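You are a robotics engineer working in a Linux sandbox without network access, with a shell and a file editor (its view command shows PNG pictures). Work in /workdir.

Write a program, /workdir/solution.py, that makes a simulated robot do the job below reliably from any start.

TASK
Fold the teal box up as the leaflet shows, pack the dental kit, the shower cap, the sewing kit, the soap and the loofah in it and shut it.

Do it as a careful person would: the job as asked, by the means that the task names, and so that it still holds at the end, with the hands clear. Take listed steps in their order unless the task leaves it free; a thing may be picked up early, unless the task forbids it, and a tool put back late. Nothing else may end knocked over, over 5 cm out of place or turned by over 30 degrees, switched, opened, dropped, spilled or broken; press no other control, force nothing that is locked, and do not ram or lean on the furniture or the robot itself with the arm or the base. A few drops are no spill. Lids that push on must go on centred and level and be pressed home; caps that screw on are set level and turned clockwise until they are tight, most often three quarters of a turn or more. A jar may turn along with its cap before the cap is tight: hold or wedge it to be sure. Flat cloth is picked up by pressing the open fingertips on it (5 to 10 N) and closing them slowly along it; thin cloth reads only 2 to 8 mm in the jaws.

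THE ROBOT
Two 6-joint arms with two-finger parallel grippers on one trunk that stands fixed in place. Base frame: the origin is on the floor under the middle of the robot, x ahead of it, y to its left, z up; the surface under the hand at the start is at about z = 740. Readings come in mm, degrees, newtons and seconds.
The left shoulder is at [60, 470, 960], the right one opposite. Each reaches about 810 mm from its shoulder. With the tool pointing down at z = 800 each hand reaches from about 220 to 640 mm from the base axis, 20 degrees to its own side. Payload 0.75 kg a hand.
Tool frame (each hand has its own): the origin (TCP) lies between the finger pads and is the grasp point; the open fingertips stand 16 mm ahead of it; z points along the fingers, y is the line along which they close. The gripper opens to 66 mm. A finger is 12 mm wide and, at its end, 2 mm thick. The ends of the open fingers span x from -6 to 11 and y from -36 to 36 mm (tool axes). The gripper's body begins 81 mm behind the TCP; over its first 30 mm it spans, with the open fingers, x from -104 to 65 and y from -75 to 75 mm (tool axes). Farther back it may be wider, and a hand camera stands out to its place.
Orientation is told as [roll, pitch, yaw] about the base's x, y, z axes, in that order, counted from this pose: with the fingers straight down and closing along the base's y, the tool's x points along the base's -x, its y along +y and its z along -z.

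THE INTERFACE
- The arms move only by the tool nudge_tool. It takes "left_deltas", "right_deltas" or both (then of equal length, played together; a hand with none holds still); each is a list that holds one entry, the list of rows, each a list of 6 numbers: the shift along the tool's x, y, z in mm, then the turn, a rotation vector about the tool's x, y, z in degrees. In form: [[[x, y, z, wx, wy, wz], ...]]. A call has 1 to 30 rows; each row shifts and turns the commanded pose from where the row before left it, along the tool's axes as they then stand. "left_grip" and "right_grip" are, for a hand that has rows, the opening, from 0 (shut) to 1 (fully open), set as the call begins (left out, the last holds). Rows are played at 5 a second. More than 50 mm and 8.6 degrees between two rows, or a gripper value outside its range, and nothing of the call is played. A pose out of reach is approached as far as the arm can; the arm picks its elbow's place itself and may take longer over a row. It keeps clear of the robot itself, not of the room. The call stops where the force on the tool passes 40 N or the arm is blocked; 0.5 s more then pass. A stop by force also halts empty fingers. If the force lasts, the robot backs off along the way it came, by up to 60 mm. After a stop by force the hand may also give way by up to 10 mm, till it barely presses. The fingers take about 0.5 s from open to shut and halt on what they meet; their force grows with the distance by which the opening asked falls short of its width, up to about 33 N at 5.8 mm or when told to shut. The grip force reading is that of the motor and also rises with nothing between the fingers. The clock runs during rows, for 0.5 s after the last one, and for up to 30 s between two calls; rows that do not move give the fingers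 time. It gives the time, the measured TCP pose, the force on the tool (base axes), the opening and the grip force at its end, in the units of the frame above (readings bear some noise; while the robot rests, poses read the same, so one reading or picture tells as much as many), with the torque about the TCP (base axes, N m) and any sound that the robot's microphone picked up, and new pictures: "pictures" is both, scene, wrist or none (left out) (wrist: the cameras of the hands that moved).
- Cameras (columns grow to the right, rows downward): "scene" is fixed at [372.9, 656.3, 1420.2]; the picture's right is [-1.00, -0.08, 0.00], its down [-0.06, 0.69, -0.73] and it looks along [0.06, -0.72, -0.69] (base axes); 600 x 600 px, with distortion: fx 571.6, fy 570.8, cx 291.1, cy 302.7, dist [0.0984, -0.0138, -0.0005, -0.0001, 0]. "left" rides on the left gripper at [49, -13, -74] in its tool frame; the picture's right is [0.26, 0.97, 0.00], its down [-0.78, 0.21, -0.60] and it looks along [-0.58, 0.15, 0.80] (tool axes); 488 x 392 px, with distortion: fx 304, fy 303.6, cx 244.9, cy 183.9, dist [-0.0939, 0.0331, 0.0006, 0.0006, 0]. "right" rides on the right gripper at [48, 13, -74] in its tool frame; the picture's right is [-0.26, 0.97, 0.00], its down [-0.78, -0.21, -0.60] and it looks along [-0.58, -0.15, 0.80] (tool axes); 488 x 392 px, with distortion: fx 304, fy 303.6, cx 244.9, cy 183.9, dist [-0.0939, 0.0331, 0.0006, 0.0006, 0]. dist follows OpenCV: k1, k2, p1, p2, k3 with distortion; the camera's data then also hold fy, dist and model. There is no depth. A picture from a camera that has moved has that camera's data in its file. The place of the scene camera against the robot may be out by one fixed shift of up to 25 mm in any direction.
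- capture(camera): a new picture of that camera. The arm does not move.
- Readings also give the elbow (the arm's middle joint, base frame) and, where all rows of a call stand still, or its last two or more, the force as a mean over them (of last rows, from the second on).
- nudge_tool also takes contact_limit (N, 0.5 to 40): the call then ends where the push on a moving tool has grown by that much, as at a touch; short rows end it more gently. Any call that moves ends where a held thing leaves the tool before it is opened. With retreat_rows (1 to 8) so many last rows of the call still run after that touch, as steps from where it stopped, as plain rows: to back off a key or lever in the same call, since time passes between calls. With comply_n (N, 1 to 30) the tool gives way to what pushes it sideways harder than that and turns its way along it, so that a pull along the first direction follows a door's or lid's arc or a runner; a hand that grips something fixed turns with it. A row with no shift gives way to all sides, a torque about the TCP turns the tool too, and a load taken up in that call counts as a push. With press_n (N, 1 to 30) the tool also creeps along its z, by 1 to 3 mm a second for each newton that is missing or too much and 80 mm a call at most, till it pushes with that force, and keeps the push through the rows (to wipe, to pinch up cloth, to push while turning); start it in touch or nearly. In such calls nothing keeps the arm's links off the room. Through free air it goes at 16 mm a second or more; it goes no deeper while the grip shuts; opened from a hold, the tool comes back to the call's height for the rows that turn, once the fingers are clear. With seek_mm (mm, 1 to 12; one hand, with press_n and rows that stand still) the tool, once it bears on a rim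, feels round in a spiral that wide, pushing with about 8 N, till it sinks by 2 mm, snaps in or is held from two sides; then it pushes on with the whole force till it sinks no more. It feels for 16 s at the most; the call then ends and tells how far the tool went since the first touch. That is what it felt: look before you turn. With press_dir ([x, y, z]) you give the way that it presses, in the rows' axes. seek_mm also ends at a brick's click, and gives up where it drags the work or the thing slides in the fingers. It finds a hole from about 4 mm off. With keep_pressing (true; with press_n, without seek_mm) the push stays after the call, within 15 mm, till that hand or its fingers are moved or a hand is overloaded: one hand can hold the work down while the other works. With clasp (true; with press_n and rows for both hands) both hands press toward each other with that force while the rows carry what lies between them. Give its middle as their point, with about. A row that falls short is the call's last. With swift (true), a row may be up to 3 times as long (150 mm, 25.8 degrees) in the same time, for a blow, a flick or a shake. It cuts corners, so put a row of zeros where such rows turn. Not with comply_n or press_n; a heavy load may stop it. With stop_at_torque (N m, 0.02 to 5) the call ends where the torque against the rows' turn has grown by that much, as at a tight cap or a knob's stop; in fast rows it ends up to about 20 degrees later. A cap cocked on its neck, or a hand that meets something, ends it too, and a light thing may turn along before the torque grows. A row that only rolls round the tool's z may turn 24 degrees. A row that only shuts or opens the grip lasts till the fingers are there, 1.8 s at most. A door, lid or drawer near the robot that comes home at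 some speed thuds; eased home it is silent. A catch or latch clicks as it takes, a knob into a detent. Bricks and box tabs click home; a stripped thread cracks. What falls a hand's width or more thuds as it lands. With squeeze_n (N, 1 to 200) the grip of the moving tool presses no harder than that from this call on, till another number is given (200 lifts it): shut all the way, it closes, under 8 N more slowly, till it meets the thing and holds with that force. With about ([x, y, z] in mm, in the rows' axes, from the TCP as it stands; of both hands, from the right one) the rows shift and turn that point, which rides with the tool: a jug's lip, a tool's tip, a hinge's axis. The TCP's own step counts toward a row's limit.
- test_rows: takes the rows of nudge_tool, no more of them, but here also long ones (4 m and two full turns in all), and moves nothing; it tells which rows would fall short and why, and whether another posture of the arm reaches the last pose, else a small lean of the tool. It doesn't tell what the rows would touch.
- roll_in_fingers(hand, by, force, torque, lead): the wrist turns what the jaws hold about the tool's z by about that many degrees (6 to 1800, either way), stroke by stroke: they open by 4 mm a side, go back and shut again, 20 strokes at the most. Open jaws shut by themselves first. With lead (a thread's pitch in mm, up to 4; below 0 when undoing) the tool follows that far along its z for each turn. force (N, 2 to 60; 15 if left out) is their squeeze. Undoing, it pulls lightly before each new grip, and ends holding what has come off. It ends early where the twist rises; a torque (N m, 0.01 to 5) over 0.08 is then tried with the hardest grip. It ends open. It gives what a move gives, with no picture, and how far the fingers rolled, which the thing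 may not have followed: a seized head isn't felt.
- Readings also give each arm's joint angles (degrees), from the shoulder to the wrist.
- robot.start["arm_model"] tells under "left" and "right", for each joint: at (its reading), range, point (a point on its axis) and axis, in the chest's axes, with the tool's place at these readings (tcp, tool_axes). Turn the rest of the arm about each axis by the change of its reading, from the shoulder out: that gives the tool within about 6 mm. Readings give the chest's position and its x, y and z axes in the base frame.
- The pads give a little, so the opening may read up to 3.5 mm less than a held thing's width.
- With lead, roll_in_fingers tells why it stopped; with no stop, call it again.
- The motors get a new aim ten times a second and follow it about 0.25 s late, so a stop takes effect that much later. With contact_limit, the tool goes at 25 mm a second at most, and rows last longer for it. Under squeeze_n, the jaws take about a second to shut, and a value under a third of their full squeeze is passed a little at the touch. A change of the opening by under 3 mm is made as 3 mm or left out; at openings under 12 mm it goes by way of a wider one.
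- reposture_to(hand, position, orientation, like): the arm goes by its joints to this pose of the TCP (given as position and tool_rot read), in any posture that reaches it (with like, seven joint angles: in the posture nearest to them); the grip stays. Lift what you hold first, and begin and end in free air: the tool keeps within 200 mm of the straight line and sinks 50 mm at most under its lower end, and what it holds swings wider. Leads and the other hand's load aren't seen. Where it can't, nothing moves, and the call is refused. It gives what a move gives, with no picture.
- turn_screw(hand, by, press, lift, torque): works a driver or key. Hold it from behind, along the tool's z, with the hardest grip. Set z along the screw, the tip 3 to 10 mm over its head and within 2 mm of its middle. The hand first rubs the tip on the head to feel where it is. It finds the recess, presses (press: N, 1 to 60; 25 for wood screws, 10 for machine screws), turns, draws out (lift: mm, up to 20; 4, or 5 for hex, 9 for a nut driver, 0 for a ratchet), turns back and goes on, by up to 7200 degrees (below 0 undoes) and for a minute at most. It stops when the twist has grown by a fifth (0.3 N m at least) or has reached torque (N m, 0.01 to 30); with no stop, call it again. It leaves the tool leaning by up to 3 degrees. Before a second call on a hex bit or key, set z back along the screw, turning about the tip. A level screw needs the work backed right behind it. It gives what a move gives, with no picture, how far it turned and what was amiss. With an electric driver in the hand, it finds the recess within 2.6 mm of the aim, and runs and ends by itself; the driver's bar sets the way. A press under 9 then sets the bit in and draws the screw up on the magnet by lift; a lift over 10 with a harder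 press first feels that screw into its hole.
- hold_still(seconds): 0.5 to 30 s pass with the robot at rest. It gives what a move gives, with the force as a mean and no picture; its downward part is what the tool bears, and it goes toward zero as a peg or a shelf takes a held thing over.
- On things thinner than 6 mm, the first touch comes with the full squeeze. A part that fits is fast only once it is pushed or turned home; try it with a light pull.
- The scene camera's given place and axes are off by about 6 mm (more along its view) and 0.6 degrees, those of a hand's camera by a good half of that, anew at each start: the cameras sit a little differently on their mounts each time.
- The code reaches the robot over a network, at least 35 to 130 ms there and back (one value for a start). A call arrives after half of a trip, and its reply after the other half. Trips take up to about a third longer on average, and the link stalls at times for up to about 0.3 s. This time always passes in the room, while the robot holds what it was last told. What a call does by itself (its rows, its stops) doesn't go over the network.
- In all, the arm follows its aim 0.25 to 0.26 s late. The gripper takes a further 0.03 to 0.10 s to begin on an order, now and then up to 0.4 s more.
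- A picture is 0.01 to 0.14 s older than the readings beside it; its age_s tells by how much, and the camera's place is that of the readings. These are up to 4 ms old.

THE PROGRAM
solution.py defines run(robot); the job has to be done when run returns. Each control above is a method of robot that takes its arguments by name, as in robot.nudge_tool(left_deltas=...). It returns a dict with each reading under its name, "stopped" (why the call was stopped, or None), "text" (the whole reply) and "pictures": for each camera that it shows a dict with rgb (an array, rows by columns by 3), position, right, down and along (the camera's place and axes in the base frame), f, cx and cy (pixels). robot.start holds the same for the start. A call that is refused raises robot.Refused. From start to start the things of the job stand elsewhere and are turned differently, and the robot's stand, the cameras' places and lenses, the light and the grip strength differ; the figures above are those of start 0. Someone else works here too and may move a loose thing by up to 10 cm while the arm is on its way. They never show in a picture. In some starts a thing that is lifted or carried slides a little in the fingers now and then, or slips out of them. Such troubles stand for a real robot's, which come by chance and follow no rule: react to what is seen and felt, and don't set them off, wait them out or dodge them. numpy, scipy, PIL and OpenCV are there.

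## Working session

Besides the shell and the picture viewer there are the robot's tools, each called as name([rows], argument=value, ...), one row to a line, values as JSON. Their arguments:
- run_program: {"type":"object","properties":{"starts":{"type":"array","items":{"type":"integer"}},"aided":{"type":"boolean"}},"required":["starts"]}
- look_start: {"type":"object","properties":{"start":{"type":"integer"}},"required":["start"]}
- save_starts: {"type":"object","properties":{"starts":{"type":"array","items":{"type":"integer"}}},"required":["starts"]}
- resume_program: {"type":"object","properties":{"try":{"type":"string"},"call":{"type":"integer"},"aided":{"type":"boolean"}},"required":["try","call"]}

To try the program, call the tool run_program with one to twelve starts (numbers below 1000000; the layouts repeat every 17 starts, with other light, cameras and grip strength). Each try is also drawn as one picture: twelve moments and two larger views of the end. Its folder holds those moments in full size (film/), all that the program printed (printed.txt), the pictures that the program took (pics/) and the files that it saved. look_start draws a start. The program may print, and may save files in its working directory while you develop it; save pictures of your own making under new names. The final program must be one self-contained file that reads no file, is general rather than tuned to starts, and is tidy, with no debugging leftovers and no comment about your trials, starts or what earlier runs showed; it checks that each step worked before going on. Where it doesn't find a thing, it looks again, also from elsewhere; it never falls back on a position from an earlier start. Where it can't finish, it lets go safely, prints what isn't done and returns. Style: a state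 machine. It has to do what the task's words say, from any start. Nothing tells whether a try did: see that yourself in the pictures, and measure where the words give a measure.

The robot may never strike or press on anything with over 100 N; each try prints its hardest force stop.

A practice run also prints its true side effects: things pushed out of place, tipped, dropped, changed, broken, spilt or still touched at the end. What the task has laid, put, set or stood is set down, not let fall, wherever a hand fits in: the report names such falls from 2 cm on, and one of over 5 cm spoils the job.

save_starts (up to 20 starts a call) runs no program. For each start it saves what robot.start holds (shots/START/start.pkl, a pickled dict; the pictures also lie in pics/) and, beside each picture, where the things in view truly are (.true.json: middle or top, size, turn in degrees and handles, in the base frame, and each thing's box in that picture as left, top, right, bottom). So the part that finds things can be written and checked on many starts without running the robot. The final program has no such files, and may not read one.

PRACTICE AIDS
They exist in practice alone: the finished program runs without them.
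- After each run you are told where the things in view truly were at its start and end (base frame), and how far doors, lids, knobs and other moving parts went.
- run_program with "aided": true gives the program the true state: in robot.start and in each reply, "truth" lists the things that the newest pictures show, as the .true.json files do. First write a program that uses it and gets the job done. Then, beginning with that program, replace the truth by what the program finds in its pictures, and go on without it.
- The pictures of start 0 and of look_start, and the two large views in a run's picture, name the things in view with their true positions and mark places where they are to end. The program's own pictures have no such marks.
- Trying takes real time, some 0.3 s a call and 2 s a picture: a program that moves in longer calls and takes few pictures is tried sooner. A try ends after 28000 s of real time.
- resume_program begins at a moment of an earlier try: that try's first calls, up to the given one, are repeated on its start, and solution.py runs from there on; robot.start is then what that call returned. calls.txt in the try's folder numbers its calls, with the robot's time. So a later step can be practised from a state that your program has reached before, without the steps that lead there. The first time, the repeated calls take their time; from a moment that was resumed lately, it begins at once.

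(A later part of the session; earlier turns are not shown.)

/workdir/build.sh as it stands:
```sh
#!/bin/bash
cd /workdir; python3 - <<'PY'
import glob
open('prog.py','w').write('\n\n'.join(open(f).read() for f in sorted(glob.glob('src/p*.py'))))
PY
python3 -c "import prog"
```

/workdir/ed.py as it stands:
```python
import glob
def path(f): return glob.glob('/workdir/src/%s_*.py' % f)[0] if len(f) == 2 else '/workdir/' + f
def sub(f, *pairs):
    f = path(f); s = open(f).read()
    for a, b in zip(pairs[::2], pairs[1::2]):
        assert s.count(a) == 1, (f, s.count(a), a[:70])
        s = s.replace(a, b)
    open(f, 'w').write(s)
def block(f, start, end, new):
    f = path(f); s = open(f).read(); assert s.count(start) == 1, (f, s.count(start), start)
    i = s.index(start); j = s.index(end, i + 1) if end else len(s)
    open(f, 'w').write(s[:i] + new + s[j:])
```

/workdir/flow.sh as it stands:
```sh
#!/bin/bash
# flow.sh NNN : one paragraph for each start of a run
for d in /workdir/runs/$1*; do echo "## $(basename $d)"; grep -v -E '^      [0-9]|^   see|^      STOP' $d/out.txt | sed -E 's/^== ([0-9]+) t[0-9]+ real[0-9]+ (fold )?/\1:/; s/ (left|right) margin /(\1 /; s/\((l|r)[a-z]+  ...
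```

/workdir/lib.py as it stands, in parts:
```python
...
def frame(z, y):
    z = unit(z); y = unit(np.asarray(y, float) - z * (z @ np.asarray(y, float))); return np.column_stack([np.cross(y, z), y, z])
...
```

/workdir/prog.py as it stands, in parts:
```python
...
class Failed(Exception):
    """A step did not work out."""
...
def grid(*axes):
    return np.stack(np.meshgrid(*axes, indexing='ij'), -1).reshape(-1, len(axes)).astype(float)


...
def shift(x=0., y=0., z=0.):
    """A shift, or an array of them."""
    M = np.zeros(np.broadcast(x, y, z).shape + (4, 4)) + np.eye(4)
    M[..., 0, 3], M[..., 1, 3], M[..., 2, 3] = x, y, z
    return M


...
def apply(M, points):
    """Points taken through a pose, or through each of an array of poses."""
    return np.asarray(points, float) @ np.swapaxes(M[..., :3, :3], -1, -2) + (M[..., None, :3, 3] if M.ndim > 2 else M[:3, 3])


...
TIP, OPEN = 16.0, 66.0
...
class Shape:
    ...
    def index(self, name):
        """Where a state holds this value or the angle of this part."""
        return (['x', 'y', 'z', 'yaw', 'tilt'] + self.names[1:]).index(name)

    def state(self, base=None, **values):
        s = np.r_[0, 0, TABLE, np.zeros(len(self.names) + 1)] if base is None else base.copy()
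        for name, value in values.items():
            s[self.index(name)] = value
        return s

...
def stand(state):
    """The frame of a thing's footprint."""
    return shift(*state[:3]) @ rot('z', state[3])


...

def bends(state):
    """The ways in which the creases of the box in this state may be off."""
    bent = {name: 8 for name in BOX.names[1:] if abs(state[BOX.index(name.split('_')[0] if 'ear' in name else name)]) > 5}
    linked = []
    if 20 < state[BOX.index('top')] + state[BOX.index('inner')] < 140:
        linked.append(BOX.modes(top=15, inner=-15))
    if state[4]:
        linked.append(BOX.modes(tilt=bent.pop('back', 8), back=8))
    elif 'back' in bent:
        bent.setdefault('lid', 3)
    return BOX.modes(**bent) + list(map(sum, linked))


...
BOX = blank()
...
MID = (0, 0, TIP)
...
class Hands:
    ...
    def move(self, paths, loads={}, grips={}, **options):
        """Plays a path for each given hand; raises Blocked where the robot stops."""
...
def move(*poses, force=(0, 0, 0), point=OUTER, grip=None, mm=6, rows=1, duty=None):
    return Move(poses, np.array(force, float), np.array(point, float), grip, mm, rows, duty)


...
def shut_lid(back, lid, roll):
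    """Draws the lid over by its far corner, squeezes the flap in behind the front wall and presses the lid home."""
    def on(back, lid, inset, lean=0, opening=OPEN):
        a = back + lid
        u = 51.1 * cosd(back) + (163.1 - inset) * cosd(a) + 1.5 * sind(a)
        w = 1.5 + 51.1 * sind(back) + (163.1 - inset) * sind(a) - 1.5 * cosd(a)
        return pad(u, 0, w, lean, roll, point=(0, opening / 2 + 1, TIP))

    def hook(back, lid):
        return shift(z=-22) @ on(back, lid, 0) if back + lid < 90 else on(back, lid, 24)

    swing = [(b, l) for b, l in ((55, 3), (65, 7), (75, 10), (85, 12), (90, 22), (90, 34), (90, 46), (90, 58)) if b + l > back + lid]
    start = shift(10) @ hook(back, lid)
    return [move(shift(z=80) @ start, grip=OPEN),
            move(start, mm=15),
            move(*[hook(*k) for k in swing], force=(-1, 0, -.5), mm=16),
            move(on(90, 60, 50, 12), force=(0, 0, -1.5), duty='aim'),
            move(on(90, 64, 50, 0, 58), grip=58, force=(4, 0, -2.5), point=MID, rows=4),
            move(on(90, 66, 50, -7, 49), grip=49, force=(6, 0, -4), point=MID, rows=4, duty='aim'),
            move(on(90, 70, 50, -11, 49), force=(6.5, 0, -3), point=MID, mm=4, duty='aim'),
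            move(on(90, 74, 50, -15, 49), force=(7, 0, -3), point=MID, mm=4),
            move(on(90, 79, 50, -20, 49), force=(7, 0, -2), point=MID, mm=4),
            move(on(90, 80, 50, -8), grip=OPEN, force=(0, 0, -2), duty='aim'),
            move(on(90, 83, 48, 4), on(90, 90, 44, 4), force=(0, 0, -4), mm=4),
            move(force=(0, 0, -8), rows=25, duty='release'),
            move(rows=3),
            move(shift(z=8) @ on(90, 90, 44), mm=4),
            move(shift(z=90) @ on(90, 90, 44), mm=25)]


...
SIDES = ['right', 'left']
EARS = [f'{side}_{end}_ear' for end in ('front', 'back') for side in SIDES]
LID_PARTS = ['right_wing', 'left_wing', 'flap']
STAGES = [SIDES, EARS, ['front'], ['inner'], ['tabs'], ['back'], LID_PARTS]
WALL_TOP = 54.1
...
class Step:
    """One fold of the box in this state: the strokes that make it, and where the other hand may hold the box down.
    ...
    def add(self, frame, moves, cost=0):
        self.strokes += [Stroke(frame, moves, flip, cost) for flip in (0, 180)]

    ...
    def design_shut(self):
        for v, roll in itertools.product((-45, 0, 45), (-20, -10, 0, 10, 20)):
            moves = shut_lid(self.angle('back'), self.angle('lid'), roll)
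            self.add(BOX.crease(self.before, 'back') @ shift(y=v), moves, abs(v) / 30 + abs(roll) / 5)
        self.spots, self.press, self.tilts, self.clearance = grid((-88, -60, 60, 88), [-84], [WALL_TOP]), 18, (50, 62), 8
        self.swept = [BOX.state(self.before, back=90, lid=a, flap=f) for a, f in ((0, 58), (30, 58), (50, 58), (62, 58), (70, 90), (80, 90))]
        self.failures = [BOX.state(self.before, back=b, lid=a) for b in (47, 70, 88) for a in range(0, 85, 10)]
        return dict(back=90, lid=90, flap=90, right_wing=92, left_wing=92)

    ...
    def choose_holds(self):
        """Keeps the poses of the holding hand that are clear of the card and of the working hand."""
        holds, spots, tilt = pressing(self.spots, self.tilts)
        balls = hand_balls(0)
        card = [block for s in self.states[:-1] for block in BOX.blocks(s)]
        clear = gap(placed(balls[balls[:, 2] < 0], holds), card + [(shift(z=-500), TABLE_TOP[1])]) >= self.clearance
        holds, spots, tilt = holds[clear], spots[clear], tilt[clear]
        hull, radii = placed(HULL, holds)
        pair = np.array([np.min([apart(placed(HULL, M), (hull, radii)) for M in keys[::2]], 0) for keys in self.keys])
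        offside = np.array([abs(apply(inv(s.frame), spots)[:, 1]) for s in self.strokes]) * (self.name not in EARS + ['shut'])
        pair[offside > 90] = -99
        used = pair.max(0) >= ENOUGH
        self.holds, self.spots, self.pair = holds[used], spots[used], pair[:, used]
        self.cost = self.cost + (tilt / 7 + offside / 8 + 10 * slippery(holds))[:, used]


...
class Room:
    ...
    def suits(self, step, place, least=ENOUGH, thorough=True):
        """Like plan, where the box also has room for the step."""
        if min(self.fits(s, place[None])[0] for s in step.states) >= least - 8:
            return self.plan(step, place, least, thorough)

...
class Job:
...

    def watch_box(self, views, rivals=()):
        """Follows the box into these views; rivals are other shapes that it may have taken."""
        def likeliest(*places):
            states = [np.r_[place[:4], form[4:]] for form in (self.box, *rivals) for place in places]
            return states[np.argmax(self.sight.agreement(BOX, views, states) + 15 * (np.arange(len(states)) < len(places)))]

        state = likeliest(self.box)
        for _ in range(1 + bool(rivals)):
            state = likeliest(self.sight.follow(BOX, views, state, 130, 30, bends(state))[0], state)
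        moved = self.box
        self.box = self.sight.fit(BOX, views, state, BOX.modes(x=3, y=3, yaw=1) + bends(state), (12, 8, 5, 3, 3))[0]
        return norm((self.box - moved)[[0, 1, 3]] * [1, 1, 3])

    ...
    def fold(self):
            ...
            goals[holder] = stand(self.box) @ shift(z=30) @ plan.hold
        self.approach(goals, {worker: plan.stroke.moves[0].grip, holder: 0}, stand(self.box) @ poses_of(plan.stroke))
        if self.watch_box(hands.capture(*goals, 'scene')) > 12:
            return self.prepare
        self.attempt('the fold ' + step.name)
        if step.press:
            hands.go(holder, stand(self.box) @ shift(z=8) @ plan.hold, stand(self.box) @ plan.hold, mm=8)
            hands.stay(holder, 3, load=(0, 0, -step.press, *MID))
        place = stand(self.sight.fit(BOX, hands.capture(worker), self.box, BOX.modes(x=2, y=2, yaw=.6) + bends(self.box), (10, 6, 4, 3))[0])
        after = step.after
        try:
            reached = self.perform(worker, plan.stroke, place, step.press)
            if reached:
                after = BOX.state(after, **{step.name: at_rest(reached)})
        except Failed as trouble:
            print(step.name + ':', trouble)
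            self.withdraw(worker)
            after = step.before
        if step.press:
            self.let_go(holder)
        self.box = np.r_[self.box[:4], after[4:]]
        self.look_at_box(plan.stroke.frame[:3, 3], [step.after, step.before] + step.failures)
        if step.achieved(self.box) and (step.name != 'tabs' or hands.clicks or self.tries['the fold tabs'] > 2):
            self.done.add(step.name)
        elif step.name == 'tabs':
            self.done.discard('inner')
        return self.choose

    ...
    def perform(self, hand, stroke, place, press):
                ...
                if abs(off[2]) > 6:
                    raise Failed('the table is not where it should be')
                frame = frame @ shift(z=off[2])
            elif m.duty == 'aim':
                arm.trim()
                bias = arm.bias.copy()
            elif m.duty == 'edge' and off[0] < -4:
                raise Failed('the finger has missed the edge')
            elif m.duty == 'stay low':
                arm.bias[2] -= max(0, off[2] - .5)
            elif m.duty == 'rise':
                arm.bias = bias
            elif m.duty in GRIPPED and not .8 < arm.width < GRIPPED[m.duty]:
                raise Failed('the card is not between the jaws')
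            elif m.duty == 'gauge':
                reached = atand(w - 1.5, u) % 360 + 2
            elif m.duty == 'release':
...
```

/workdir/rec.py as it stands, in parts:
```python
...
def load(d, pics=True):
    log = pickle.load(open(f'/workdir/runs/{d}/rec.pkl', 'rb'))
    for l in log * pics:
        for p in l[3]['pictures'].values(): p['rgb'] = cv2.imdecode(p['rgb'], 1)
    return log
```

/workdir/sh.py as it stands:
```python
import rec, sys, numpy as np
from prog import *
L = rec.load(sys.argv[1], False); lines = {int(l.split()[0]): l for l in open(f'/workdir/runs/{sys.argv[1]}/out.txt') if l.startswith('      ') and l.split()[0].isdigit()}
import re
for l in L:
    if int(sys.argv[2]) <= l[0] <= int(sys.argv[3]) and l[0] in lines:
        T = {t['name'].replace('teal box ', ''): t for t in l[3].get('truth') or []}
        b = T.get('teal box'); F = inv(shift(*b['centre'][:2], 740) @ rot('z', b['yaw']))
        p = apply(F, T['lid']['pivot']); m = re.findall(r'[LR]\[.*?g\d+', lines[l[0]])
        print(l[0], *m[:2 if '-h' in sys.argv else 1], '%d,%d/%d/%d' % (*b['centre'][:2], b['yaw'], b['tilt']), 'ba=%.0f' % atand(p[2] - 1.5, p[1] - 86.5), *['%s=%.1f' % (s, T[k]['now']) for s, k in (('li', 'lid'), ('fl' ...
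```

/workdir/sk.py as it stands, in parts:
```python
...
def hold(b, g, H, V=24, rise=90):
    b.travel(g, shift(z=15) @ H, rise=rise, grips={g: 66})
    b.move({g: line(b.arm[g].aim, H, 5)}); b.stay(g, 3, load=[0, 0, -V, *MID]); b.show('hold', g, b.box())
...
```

```bash
cd /workdir
python3 - <<'E'
from ed import *
block('p5', "    swing = [(b, l) for b, l in ((55, 3)", None,
'''    def tuck(angle, opening, force=(0, 0, 0), **options):
        angle = max(angle, back + lid)
        return move(on(87, angle - 87, 50, 149 - angle + .6 * (opening - 49), opening), grip=opening, force=force, point=MID, mm=4, **options)

    swing = [(b, l) for b, l in ((55, 3), (65, 7), (75, 10), (85, 12), (90, 22), (90, 34), (90, 43), (90, 52)) if b + l > back + lid]
    if swing:
        start = shift(10) @ hook(back, lid)
        moves = [move(shift(z=80) @ start, grip=OPEN), move(start, mm=15), move(*[hook(*k) for k in swing], force=(-1, 0, -.5), mm=16)]
    else:
        moves = [move(shift(z=70) @ on(back, lid, 50), grip=OPEN), move(shift(z=25) @ on(back, lid, 50), mm=12)]
    if back + lid < 170:
        moves += [tuck(145, OPEN, (0, 0, -1.5 * bool(swing)), duty='aim'),
                  tuck(148, 58, (4, 0, -2.5), rows=4),
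                  tuck(150, 49, (6, 0, -3.5), rows=4, duty='aim'),
                  tuck(154, 49, (6.5, 0, -3), rows=3, duty='aim'),
                  tuck(159, 49, (7, 0, -3), rows=3, duty='aim'),
                  tuck(169, 49, (7, 0, -2), duty='sunk'),
                  tuck(170, OPEN, (0, 0, -1), duty='aim')]
    return moves + [move(on(90, 84, 48, 2), on(90, 90, 44, 4), force=(0, 0, -3), mm=4),
                    move(force=(0, 0, -8), rows=25, duty='release'),
                    move(rows=3),
                    move(shift(z=8) @ on(90, 90, 44), mm=4),
                    move(shift(z=90) @ on(90, 90, 44), mm=25)]
''')
sub('p2', '''def bends(state):
    """The ways in which the creases of the box in this state may be off."""
    bent = {name: 8 for name in BOX.names[1:] if abs(state[BOX.index(name.split('_')[0] if 'ear' in name else name)]) > 5}
''', '''def bends(state, locked):
    """The ways in which the creases of the box in this state may be off."""
    bent = {name: 8 for name in BOX.names[1:]
            if name not in locked and abs(state[BOX.index(name.split('_')[0] if 'ear' in name else name)]) > 5}
''')
sub('p6', "LID_PARTS = [", "TRAY = SIDES + EARS + ['front', 'top', 'inner']\nLID_PARTS = [",
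"itertools.product((-45, 0, 45), (-20, -10, 0, 10, 20)):\n            moves = shut_lid", "itertools.product((-45, -15, 15, 45), (-24, -12, 0, 12, 24)):\n            moves = shut_lid",
"grid((-88, -60, 60, 88), [-84], [WALL_TOP]), 18, (50, 62), 8", "grid(range(-75, 76, 15), [-84], [WALL_TOP]), 22, (50, 62), 8",
"""        self.swept = [BOX.state(self.before, back=90, lid=a, flap=f) for a, f in ((0, 58), (30, 58), (50, 58), (62, 58), (70, 90), (80, 90))]
        self.failures = [BOX.state(self.before, back=b, lid=a) for b in (47, 70, 88) for a in range(0, 85, 10)]
""", """        self.swept = [BOX.state(self.before, back=90, lid=a, flap=f) for a, f in ((0, 58), (30, 58), (56, 58), (66, 90), (80, 90))]
        self.failures = [BOX.state(self.before, back=b, lid=a, flap=90 if a + b > 160 else 58) for b in (47, 70, 88) for a in range(0, 85, 10)]
        if self.angle('back') + self.angle('lid') > 160:
            self.before[BOX.index('flap')] = 90
""",
"""for s in self.strokes]) * (self.name not in EARS + ['shut'])
        pair[offside > 90] = -99""", """for s in self.strokes]) * (self.name not in EARS)
        pair[offside > (62 if self.name == 'shut' else 90)] = -99""")
sub('p8', "130, 30, bends(state))[0]", "130, 30, self.bends(state))[0]",
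"yaw=1) + bends(state)", "yaw=1) + self.bends(state)",
"yaw=.6) + bends(self.box)", "yaw=.6) + self.bends(self.box)",
"    def watch_box(self", """    def bends(self, state):
        return bends(state, TRAY * ('tabs' in self.done))

    def watch_box(self""",
"""            self.done.add(step.name)
        elif""", """            self.done.add(step.name)
            if step.name == 'tabs':
                self.box = BOX.state(self.box, **dict.fromkeys(TRAY, 90))
        elif""",
"""            elif m.duty == 'stay low':""", """            elif m.duty == 'sunk' and off[2] > 8:
                raise Failed('the flap stands on the wall')
            elif m.duty == 'stay low':""")
E
./build.sh; python3 - <<'E'
import pickle, devjob, time
from prog import *
J = pickle.load(open('/workdir/runs/067_start4/job600.pkl','rb')); t=time.time()
box = BOX.state(J['box'], **dict.fromkeys(TRAY, 90))
for b in (box, BOX.state(box, back=50, lid=45), BOX.state(box, back=86, lid=79), BOX.state(box, back=88, lid=85)):
    s = Step('shut', b); print(len(s.holds), time.time()-t); p = J['room'].suits(s, stand(J['box'])); print(p and (p.score, p.margin, p.hand, p.hold[:3,2], apply(p.hold, MID), p.stroke.frame[:3,3], p.stroke.cost))
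E
echo '{"troubles": 3, "folds": 2, "real": 3000, "resume": ["067_start4/job600"], "patch": "s.box = BOX.state(s.box, **dict.fromkeys(TRAY, 90))"}' > cfg.json
```

```text
40 0.619121789932251
(np.float64(3.8513992126406364), np.float64(25.508542069783495), 'left', array([-0.6,  0.6, -0.5]), array([ 75. , -84. ,  58.5]), array([15. , 86.5,  0. ]), 5.3)
46 1.2976493835449219
(np.float64(6.227285709041361), np.float64(27.88442856618422), 'left', array([-0.6,  0.6, -0.5]), array([ 75. , -84. ,  58.5]), array([15. , 86.5,  0. ]), 5.3)
24 1.90824556350708
(np.float64(3.460748578182802), np.float64(25.11789143532566), 'left', array([-0.6,  0.6, -0.5]), array([ 75. , -84. ,  58.5]), array([15. , 86.5,  0. ]), 5.3)
52 2.511321783065796
(np.float64(8.742857142857144), 28, 'left', array([-0.6,  0.6, -0.5]), array([ 75. , -84. ,  58.5]), array([15. , 86.5,  0. ]), 2.9)
```

resume_program(try="067_start4", call=600, aided=true)

```text
start 4: the program ran to its end; ended at 1065 s after 31 calls; force stops 0; side effects: none; picture: runs/069_start4/film.png
truly, at the start (base frame, mm): teal box middle [421.0, 94.0, 741.0], turned 26.0 degrees; dental kit middle [503.0, -210.0, 758.0], turned -2.0 degrees; teal box inside top [420.0, 96.0, 743.0], turned 26.0 degrees; shower cap middle [453.0, -291.0, 758.0], turned -2.0 degrees; sewing kit middle [549.0, -293.0, 756.0], turned -2.0 degrees; soap middle [451.0, -379.0, 757.0], turned -2.0 degrees; loofah middle [547.0, -381.0, 759.0], turned -2.0 degrees; sundries board middle [501.0, -302.0, 744.0], turned -2.0 degrees; teal box left side middle [307.0, 37.0, 741.0], turned to 0.0 degrees (shut 90.0, open 0.0); teal box left front ear middle [357.0, -63.0, 741.0], turned to -0.0 degrees (shut 90.0, open 0.0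); teal box front wall middle [471.0, -6.0, 741.0], turned to -0.0 degrees (shut 90.0, open 0.0); teal box wall top middle [484.0, -32.0, 741.0], turned to -0.0 degrees (shut 90.0, open 0.0); teal box left back ear middle [257.0, 138.0, 741.0], turned to 0.0 degrees (shut 90.0, open 0.0); teal box inner wall middle [496.0, -58.0, 741.0], turned to -0.0 degrees (shut 90.0, open 0.0); teal box back wall middle [371.0, 195.0, 741.0], turned to -0.0 degrees (shut 90.0, open 0.0); teal box right side middle [535.0, 151.0, 741.0], turned to 0.0 degrees (shut 90.0, open 0.0)
truly, at the end (base frame, mm): teal box middle [340.0, -48.0, 741.0], turned -49.0 degrees; sundries board middle [501.0, -302.0, 744.0], turned -2.0 degrees; teal box right side middle [407.0, -124.0, 767.0], turned to 91.0 degrees (shut 90.0, open 0.0); teal box right lid wing middle [406.0, -116.0, 769.0], turned to 95.6 degrees (shut 90.0, open 0.0); teal box wall top middle [277.0, -103.0, 793.0], turned to 86.4 degrees (shut 90.0, open 0.0); teal box front wall middle [275.0, -105.0, 767.0], turned to 89.5 degrees (shut 90.0, open 0.0); teal box inner wall middle [280.0, -100.0, 768.0], turned to 92.7 degrees (shut 90.0, open 0.0)
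truly, parts that move: teal box left side turns from 90 (shut) to 0 (open) degrees: 0 at the start, 0 to 89.7 on the way, 89.7 at the end; teal box left front ear turns from 90 (shut) to 0 (open) degrees: -0 at the start, -0 to -0 on the way, -0 at the end; teal box front wall turns from 90 (shut) to 0 (open) degrees: -0 at the start, -0 to 90.5 on the way, 89.5 at the end; teal box wall top turns from 90 (shut) to 0 (open) degrees: -0 at the start, -0 to 92.4 on the way, 86.4 at the end; teal box left back ear turns from 90 (shut) to 0 (open) degrees: 0 at the start, 0 to 89.5 on the way, 89.5 at the end; teal box inner wall turns from 90 (shut) to 0 (open) degrees: -0 at the start, -0 to 92.7 on the way, 92.7 at the end; teal box back wall turns from 90 (shut) to 0 (open) degrees: -0 at the start, -0 to 87.7 on the way, 87.7 at the end; teal box right side turns from 90 (shut) to 0 (open) degrees: 0 at the start, 0 to 91 on the way, 91 at the end
```

```bash
cd /workdir; ./flow.sh 069 | cut -c1-200; python3 sh.py 069_start4 607 680; grep 'see' runs/069_start4/out.txt | sed -E 's/ (fr|to|in|R|L|[rl][fb]e)=[-0-9/]+//g'
```

```text
## 069_start4
600:shut(l26) 630:finish The box is folded, packed and shut. == end 631 t1065 real85 ['back', 'dental kit', 'flap', 'front', 'inner', 'left', 'lbe', 'lfe', 'lwing', 'loofah', 'right', 'rbe', 'rfe', 'r
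607 R[74 -85 58] e[-1 -1 0] F[0 -5 4] g0 335,-6/-43/0 ba=33 li=-0.9 fl=58.4 rw=97.1 lw=87.3
608 R[74 -85 54] e[-1 -1 -4] F[-1 -1 22] g0 335,-6/-43/0 ba=33 li=-0.9 fl=58.4 rw=97.1 lw=87.3
610 L[155 1 171] e[-1 3 -4] F[-1 7 0] g66 335,-6/-43/0 ba=33 li=-0.9 fl=58.4 rw=97.1 lw=87.3
611 L[156 -2 94] e[0 0 0] F[0 -1 2] g66 335,-6/-43/0 ba=33 li=-0.9 fl=58.4 rw=97.1 lw=87.3
612 L[-141 -2 139] e[2 -1 0] F[4 8 0] g66 336,-6/-44/0 ba=91 li=52.3 fl=58.4 rw=97.0 lw=87.4
613 L[-128 4 125] e[-5 1 -1] F[-4 -10 0] g66 336,-6/-44/0 ba=89 li=58.6 fl=63.5 rw=97.0 lw=87.5
614 L[-120 2 115] e[3 2 -2] F[0 10 2] g58 336,-6/-44/0 ba=85 li=67.7 fl=89.9 rw=96.9 lw=87.5
615 L[-118 1 109] e[3 2 -1] F[-4 7 5] g50 341,-7/-46/0 ba=85 li=69.6 fl=110.0 rw=96.6 lw=87.6
616 L[-121 -1 99] e[4 1 -2] F[0 11 2] g50 343,-8/-47/0 ba=84 li=72.3 fl=109.2 rw=96.3 lw=87.6
617 L[-123 -4 92] e[5 -1 1] F[-1 7 3] g50 345,-8/-48/0 ba=85 li=74.9 fl=109.1 rw=96.1 lw=87.7
618 L[-128 -6 68] e[4 -1 1] F[3 13 3] g50 346,-8/-49/0 ba=87 li=83.7 fl=110.5 rw=95.7 lw=87.8
619 L[-140 -8 68] e[2 -5 1] F[-5 -10 -2] g66 346,-8/-49/0 ba=88 li=84.4 fl=92.4 rw=95.6 lw=87.8
620 L[-160 3 55] e[-6 3 -1] F[0 -1 3] g66 346,-8/-49/0 ba=88 li=94.0 fl=85.8 rw=95.6 lw=88.0
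621 L[-160 4 54] e[-6 3 -2] F[0 3 11] g66 346,-8/-49/0 ba=88 li=94.5 fl=85.2 rw=95.6 lw=88.0
622 R[-171 -60 55] e[-1 0 -3] F[-4 1 2] g0 346,-8/-49/0 ba=88 li=94.6 fl=85.2 rw=95.6 lw=88.0
623 R[-200 -90 144] e[-1 -2 -1] F[-1 1 -5] g0 338,-50/-49/0 ba=87 li=94.7 fl=85.1 rw=95.6 lw=88.0
624 L[-170 6 56] e[-16 5 -1] F[-4 -2 3] g66 338,-50/-49/0 ba=87 li=94.7 fl=85.1 rw=95.6 lw=88.0
625 L[-162 0 65] e[-8 1 3] F[4 8 1] g66 340,-48/-49/0 ba=88 li=94.6 fl=85.1 rw=95.6 lw=88.0
626 L[-162 2 142] e[-9 2 -2] F[0 -1 -4] g66 340,-48/-49/0 ba=88 li=94.6 fl=85.1 rw=95.6 lw=88.0
627 L[-161 66 262] e[0 0 -2] F[8 -3 0] g66 340,-48/-49/0 ba=88 li=94.6 fl=85.1 lw=88.0
   see 606 box [329.6  -3.3 316.4   0. ] err [-5.4  2.7] -0.6 tilt 0 moved 3 ba=32/33 fl=59/58 rw=96/97 lw=90/87
   see 630 box [335.2 -48.7 311.5   0. ] err [-4.8 -0.7] 0.5 tilt 0 moved 48 ba=84/88 li=97/95 fl=90/85 rw=92/96 lw=92/88Traceback (most recent call last):
  File "/workdir/sh.py", line 9, in <module>
    p = apply(F, T['lid']['pivot']); m = re.findall(r'[LR]\[.*?g\d+', lines[l[0]])
                 ~^^^^^^^
KeyError: 'lid'
```

```bash
cd /workdir
python3 - <<'E'
from ed import *
sub('p5', """    return moves + [move(on(90, 84, 48, 2), on(90, 90, 44, 4), force=(0, 0, -3), mm=4),
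                    move(force=(0, 0, -8), rows=25, duty='release'),
                    move(rows=3),
                    move(shift(z=8) @ on(90, 90, 44), mm=4),
                    move(shift(z=90) @ on(90, 90, 44), mm=25)]
""", """    return moves + [move(on(90, 85, 48, 5), force=(0, 0, -1.5), mm=4, rows=3, duty='aim'),
                    move(on(90, 89.5, 48, 7), force=(0, 0, -1.5), mm=3),
                    move(force=(0, 0, -1.5), rows=20, duty='release'),
                    move(shift(z=8) @ on(90, 90, 48, 7), mm=4),
                    move(shift(z=90) @ on(90, 90, 48, 7), mm=25)]
""", "tuck(145, OPEN, (0, 0, -1.5 * bool(swing)), duty='aim')", "tuck(145, OPEN, np.multiply((1.5, 0, -1.5), bool(swing)), duty='aim')",
"(6.5, 0, -3), rows=3", "(6, 0, -3), rows=3", "tuck(159, 49, (7, 0, -3), rows=3, duty='aim'),\n", "tuck(159, 49, (6, 0, -3), rows=3),\n", "(7, 0, -2), duty='sunk'", "(6, 0, -2), duty='sunk'",
"tuck(170, OPEN, (0, 0, -1), duty='aim')", "tuck(170, OPEN, (0, 0, -1))")
sub('p6', "grid(range(-75, 76, 15), [-84], [WALL_TOP]), 22, (50, 62), 8", "grid(range(-45, 46, 15), [-82.5], [WALL_TOP]), 16, (50, 62), 6")
E
sed -i "s/^        p = apply(F, T\['lid'\]\['pivot'\])/        if 'lid' not in T: continue\n        p = apply(F, T['lid']['pivot'])/" sh.py
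./build.sh; cat > t9.py <<'E'
import pickle, devjob, time
from prog import *
J = pickle.load(open('/workdir/runs/067_start4/job600.pkl','rb')); t=time.time()
box = BOX.state(J['box'], **dict.fromkeys(TRAY, 90))
for b in (box, BOX.state(box, back=50, lid=45), BOX.state(box, back=86, lid=79), BOX.state(box, back=88, lid=85)):
    s = Step('shut', b); print(len(s.holds), time.time()-t); p = J['room'].suits(s, stand(J['box'])); print(p and (p.score, p.margin, p.hand, p.hold[:3,0], p.hold[:3,2], apply(p.hold, MID), p.stroke.frame[:3,3], p.stroke.cost))
E
python3 t9.py
```

```text
26 0.402141809463501
(np.float64(3.4047739303679485), np.float64(25.06191678751081), 'left', array([-0.7, -0.7,  0. ]), array([-0.6,  0.6, -0.5]), array([ 45. , -82.5,  58.5]), array([-15. ,  86.5,   0. ]), 5.3)
30 0.8307511806488037
(np.float64(3.4047739303679485), np.float64(25.06191678751081), 'left', array([-0.7, -0.7,  0. ]), array([-0.6,  0.6, -0.5]), array([ 45. , -82.5,  58.5]), array([-15. ,  86.5,   0. ]), 5.3)
20 1.23876953125
(np.float64(3.4047739303679485), np.float64(25.06191678751081), 'left', array([-0.7, -0.7,  0. ]), array([-0.6,  0.6, -0.5]), array([ 45. , -82.5,  58.5]), array([-15. ,  86.5,   0. ]), 5.3)
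38 1.6360070705413818
(np.float64(8.74285714285714), 28, 'left', array([-0.7, -0.7,  0. ]), array([-0.6,  0.6, -0.5]), array([ 45. , -82.5,  58.5]), array([-15. ,  86.5,   0. ]), 2.9)
```

resume_program(try="067_start4", call=600, aided=true)

```text
start 4: the program ran to its end; ended at 1058 s after 31 calls; force stops 0; side effects: none; picture: runs/070_start4/film.png
truly, at the start (base frame, mm): teal box middle [421.0, 94.0, 741.0], turned 26.0 degrees; dental kit middle [503.0, -210.0, 758.0], turned -2.0 degrees; teal box inside top [420.0, 96.0, 743.0], turned 26.0 degrees; shower cap middle [453.0, -291.0, 758.0], turned -2.0 degrees; sewing kit middle [549.0, -293.0, 756.0], turned -2.0 degrees; soap middle [451.0, -379.0, 757.0], turned -2.0 degrees; loofah middle [547.0, -381.0, 759.0], turned -2.0 degrees; sundries board middle [501.0, -302.0, 744.0], turned -2.0 degrees; teal box left side middle [307.0, 37.0, 741.0], turned to 0.0 degrees (shut 90.0, open 0.0); teal box left front ear middle [357.0, -63.0, 741.0], turned to -0.0 degrees (shut 90.0, open 0.0); teal box front wall middle [471.0, -6.0, 741.0], turned to -0.0 degrees (shut 90.0, open 0.0); teal box wall top middle [484.0, -32.0, 741.0], turned to -0.0 degrees (shut 90.0, open 0.0); teal box left back ear middle [257.0, 138.0, 741.0], turned to 0.0 degrees (shut 90.0, open 0.0); teal box inner wall middle [496.0, -58.0, 741.0], turned to -0.0 degrees (shut 90.0, open 0.0); teal box back wall middle [371.0, 195.0, 741.0], turned to -0.0 degrees (shut 90.0, open 0.0); teal box right side middle [535.0, 151.0, 741.0], turned to 0.0 degrees (shut 90.0, open 0.0)
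truly, at the end (base frame, mm): teal box middle [334.0, -47.0, 741.0], turned -42.0 degrees; sundries board middle [501.0, -302.0, 744.0], turned -2.0 degrees; teal box right side middle [410.0, -115.0, 767.0], turned to 91.0 degrees (shut 90.0, open 0.0); teal box right lid wing middle [408.0, -107.0, 769.0], turned to 95.7 degrees (shut 90.0, open 0.0); teal box wall top middle [279.0, -110.0, 793.0], turned to 88.0 degrees (shut 90.0, open 0.0); teal box front wall middle [276.0, -112.0, 767.0], turned to 89.4 degrees (shut 90.0, open 0.0); teal box inner wall middle [281.0, -107.0, 768.0], turned to 91.2 degrees (shut 90.0, open 0.0); teal box lid flap middle [284.0, -103.0, 765.0], turned to 85.1 degrees (shut 90.0, open 0.0)
truly, parts that move: teal box left side turns from 90 (shut) to 0 (open) degrees: 0 at the start, 0 to 89.7 on the way, 89.7 at the end; teal box left front ear turns from 90 (shut) to 0 (open) degrees: -0 at the start, -0 to -0 on the way, -0 at the end; teal box front wall turns from 90 (shut) to 0 (open) degrees: -0 at the start, -0 to 90.5 on the way, 89.4 at the end; teal box wall top turns from 90 (shut) to 0 (open) degrees: -0 at the start, -0 to 91.8 on the way, 88 at the end; teal box left back ear turns from 90 (shut) to 0 (open) degrees: 0 at the start, 0 to 89.5 on the way, 89.5 at the end; teal box inner wall turns from 90 (shut) to 0 (open) degrees: -0 at the start, -0 to 91.2 on the way, 91.2 at the end; teal box back wall turns from 90 (shut) to 0 (open) degrees: -0 at the start, -0 to 87.7 on the way, 87.7 at the end; teal box right side turns from 90 (shut) to 0 (open) degrees: 0 at the start, 0 to 91 on the way, 91 at the end
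```

```bash
cd /workdir; ./flow.sh 070 | cut -c1-200; python3 sh.py 070_start4 607 680; grep 'see' runs/070_start4/out.txt | sed -E 's/ (fr|to|in|R|L|[rl][fb]e)=[-0-9/]+//g'
```

```text
## 070_start4
600:shut(l25) 629:finish The box is folded, packed and shut. == end 631 t1058 real73 ['back', 'dental kit', 'flap', 'front', 'inner', 'left', 'lbe', 'lfe', 'lwing', 'loofah', 'right', 'rbe', 'rfe', 'r
607 R[45 -84 55] e[0 -2 -3] F[-1 -2 18] g0 335,-6/-43/0 ba=33 li=-0.9 fl=58.4 rw=97.1 lw=87.3
609 L[155 -1 173] e[-1 2 -1] F[-2 8 0] g66 335,-6/-43/0 ba=33 li=-0.9 fl=58.4 rw=97.1 lw=87.3
610 L[156 0 95] e[-1 2 0] F[0 -1 3] g66 335,-6/-43/0 ba=33 li=-0.9 fl=58.4 rw=97.1 lw=87.3
611 L[-141 -1 139] e[2 -1 0] F[4 7 0] g66 335,-6/-43/0 ba=90 li=52.4 fl=58.4 rw=97.0 lw=87.3
612 L[-122 4 126] e[1 2 0] F[-5 -8 -1] g66 335,-6/-43/0 ba=86 li=60.9 fl=68.2 rw=97.0 lw=87.4
613 L[-123 3 113] e[0 2 -4] F[1 9 2] g58 335,-6/-43/0 ba=85 li=68.2 fl=86.1 rw=96.8 lw=87.5
614 L[-122 2 105] e[-2 3 -5] F[-1 10 4] g50 336,-6/-43/0 ba=85 li=70.9 fl=109.1 rw=96.5 lw=87.5
615 L[-120 -2 103] e[4 -1 2] F[-1 10 3] g50 336,-6/-43/0 ba=85 li=69.9 fl=115.2 rw=96.5 lw=87.5
616 L[-124 -3 90] e[3 -1 0] F[0 9 3] g50 336,-6/-43/0 ba=85 li=74.6 fl=115.1 rw=96.2 lw=87.6
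617 L[-129 -5 70] e[3 -1 2] F[2 10 3] g50 336,-6/-43/0 ba=87 li=82.5 fl=116.6 rw=95.7 lw=87.7
618 L[-140 -8 70] e[2 -5 2] F[-5 -10 -2] g66 336,-6/-43/0 ba=89 li=82.6 fl=93.5 rw=95.7 lw=87.8
619 L[-148 -3 67] e[1 -4 1] F[-5 -9 -3] g66 336,-6/-43/0 ba=89 li=87.3 fl=92.1 rw=95.7 lw=87.8
620 L[-151 2 61] e[-2 1 2] F[0 1 4] g66 336,-6/-43/0 ba=89 li=91.6 fl=88.3 rw=95.7 lw=87.9
621 L[-151 2 60] e[-2 1 2] F[0 0 4] g66 336,-6/-43/0 ba=89 li=91.7 fl=88.3 rw=95.7 lw=87.9
622 R[-170 -59 55] e[-1 1 -3] F[-3 2 2] g0 336,-6/-43/0 ba=89 li=92.4 fl=87.6 rw=95.7 lw=87.9
623 R[-198 -90 145] e[-1 -2 1] F[0 -1 -5] g0 334,-47/-42/0 ba=88 li=94.6 fl=85.1 lw=88.0
624 L[-151 2 68] e[-2 1 2] F[-1 -2 -5] g66 334,-47/-42/0 ba=88 li=94.6 fl=85.1 lw=88.0
625 L[-152 0 148] e[-2 -1 0] F[-1 1 -5] g66 334,-47/-42/0 ba=88 li=94.6 fl=85.1 rw=95.7 lw=88.0
626 L[-162 4 151] e[-1 4 -2] F[7 -2 -2] g66 334,-47/-42/0 ba=88 li=94.6 rw=95.7 lw=88.0
   see 605 box [329.6  -4.1 316.3   0. ] err [-5.4  1.9] -0.7 tilt 0 moved 2 ba=32/33 fl=58/58 rw=95/97 lw=89/87
   see 629 box [335.8 -39.7 318.3   0. ] err [1.8 7.3] 0.3 tilt 0 moved 37 ba=96/88 li=85/95 fl=83/85 rw=92/96 lw=92/88
```

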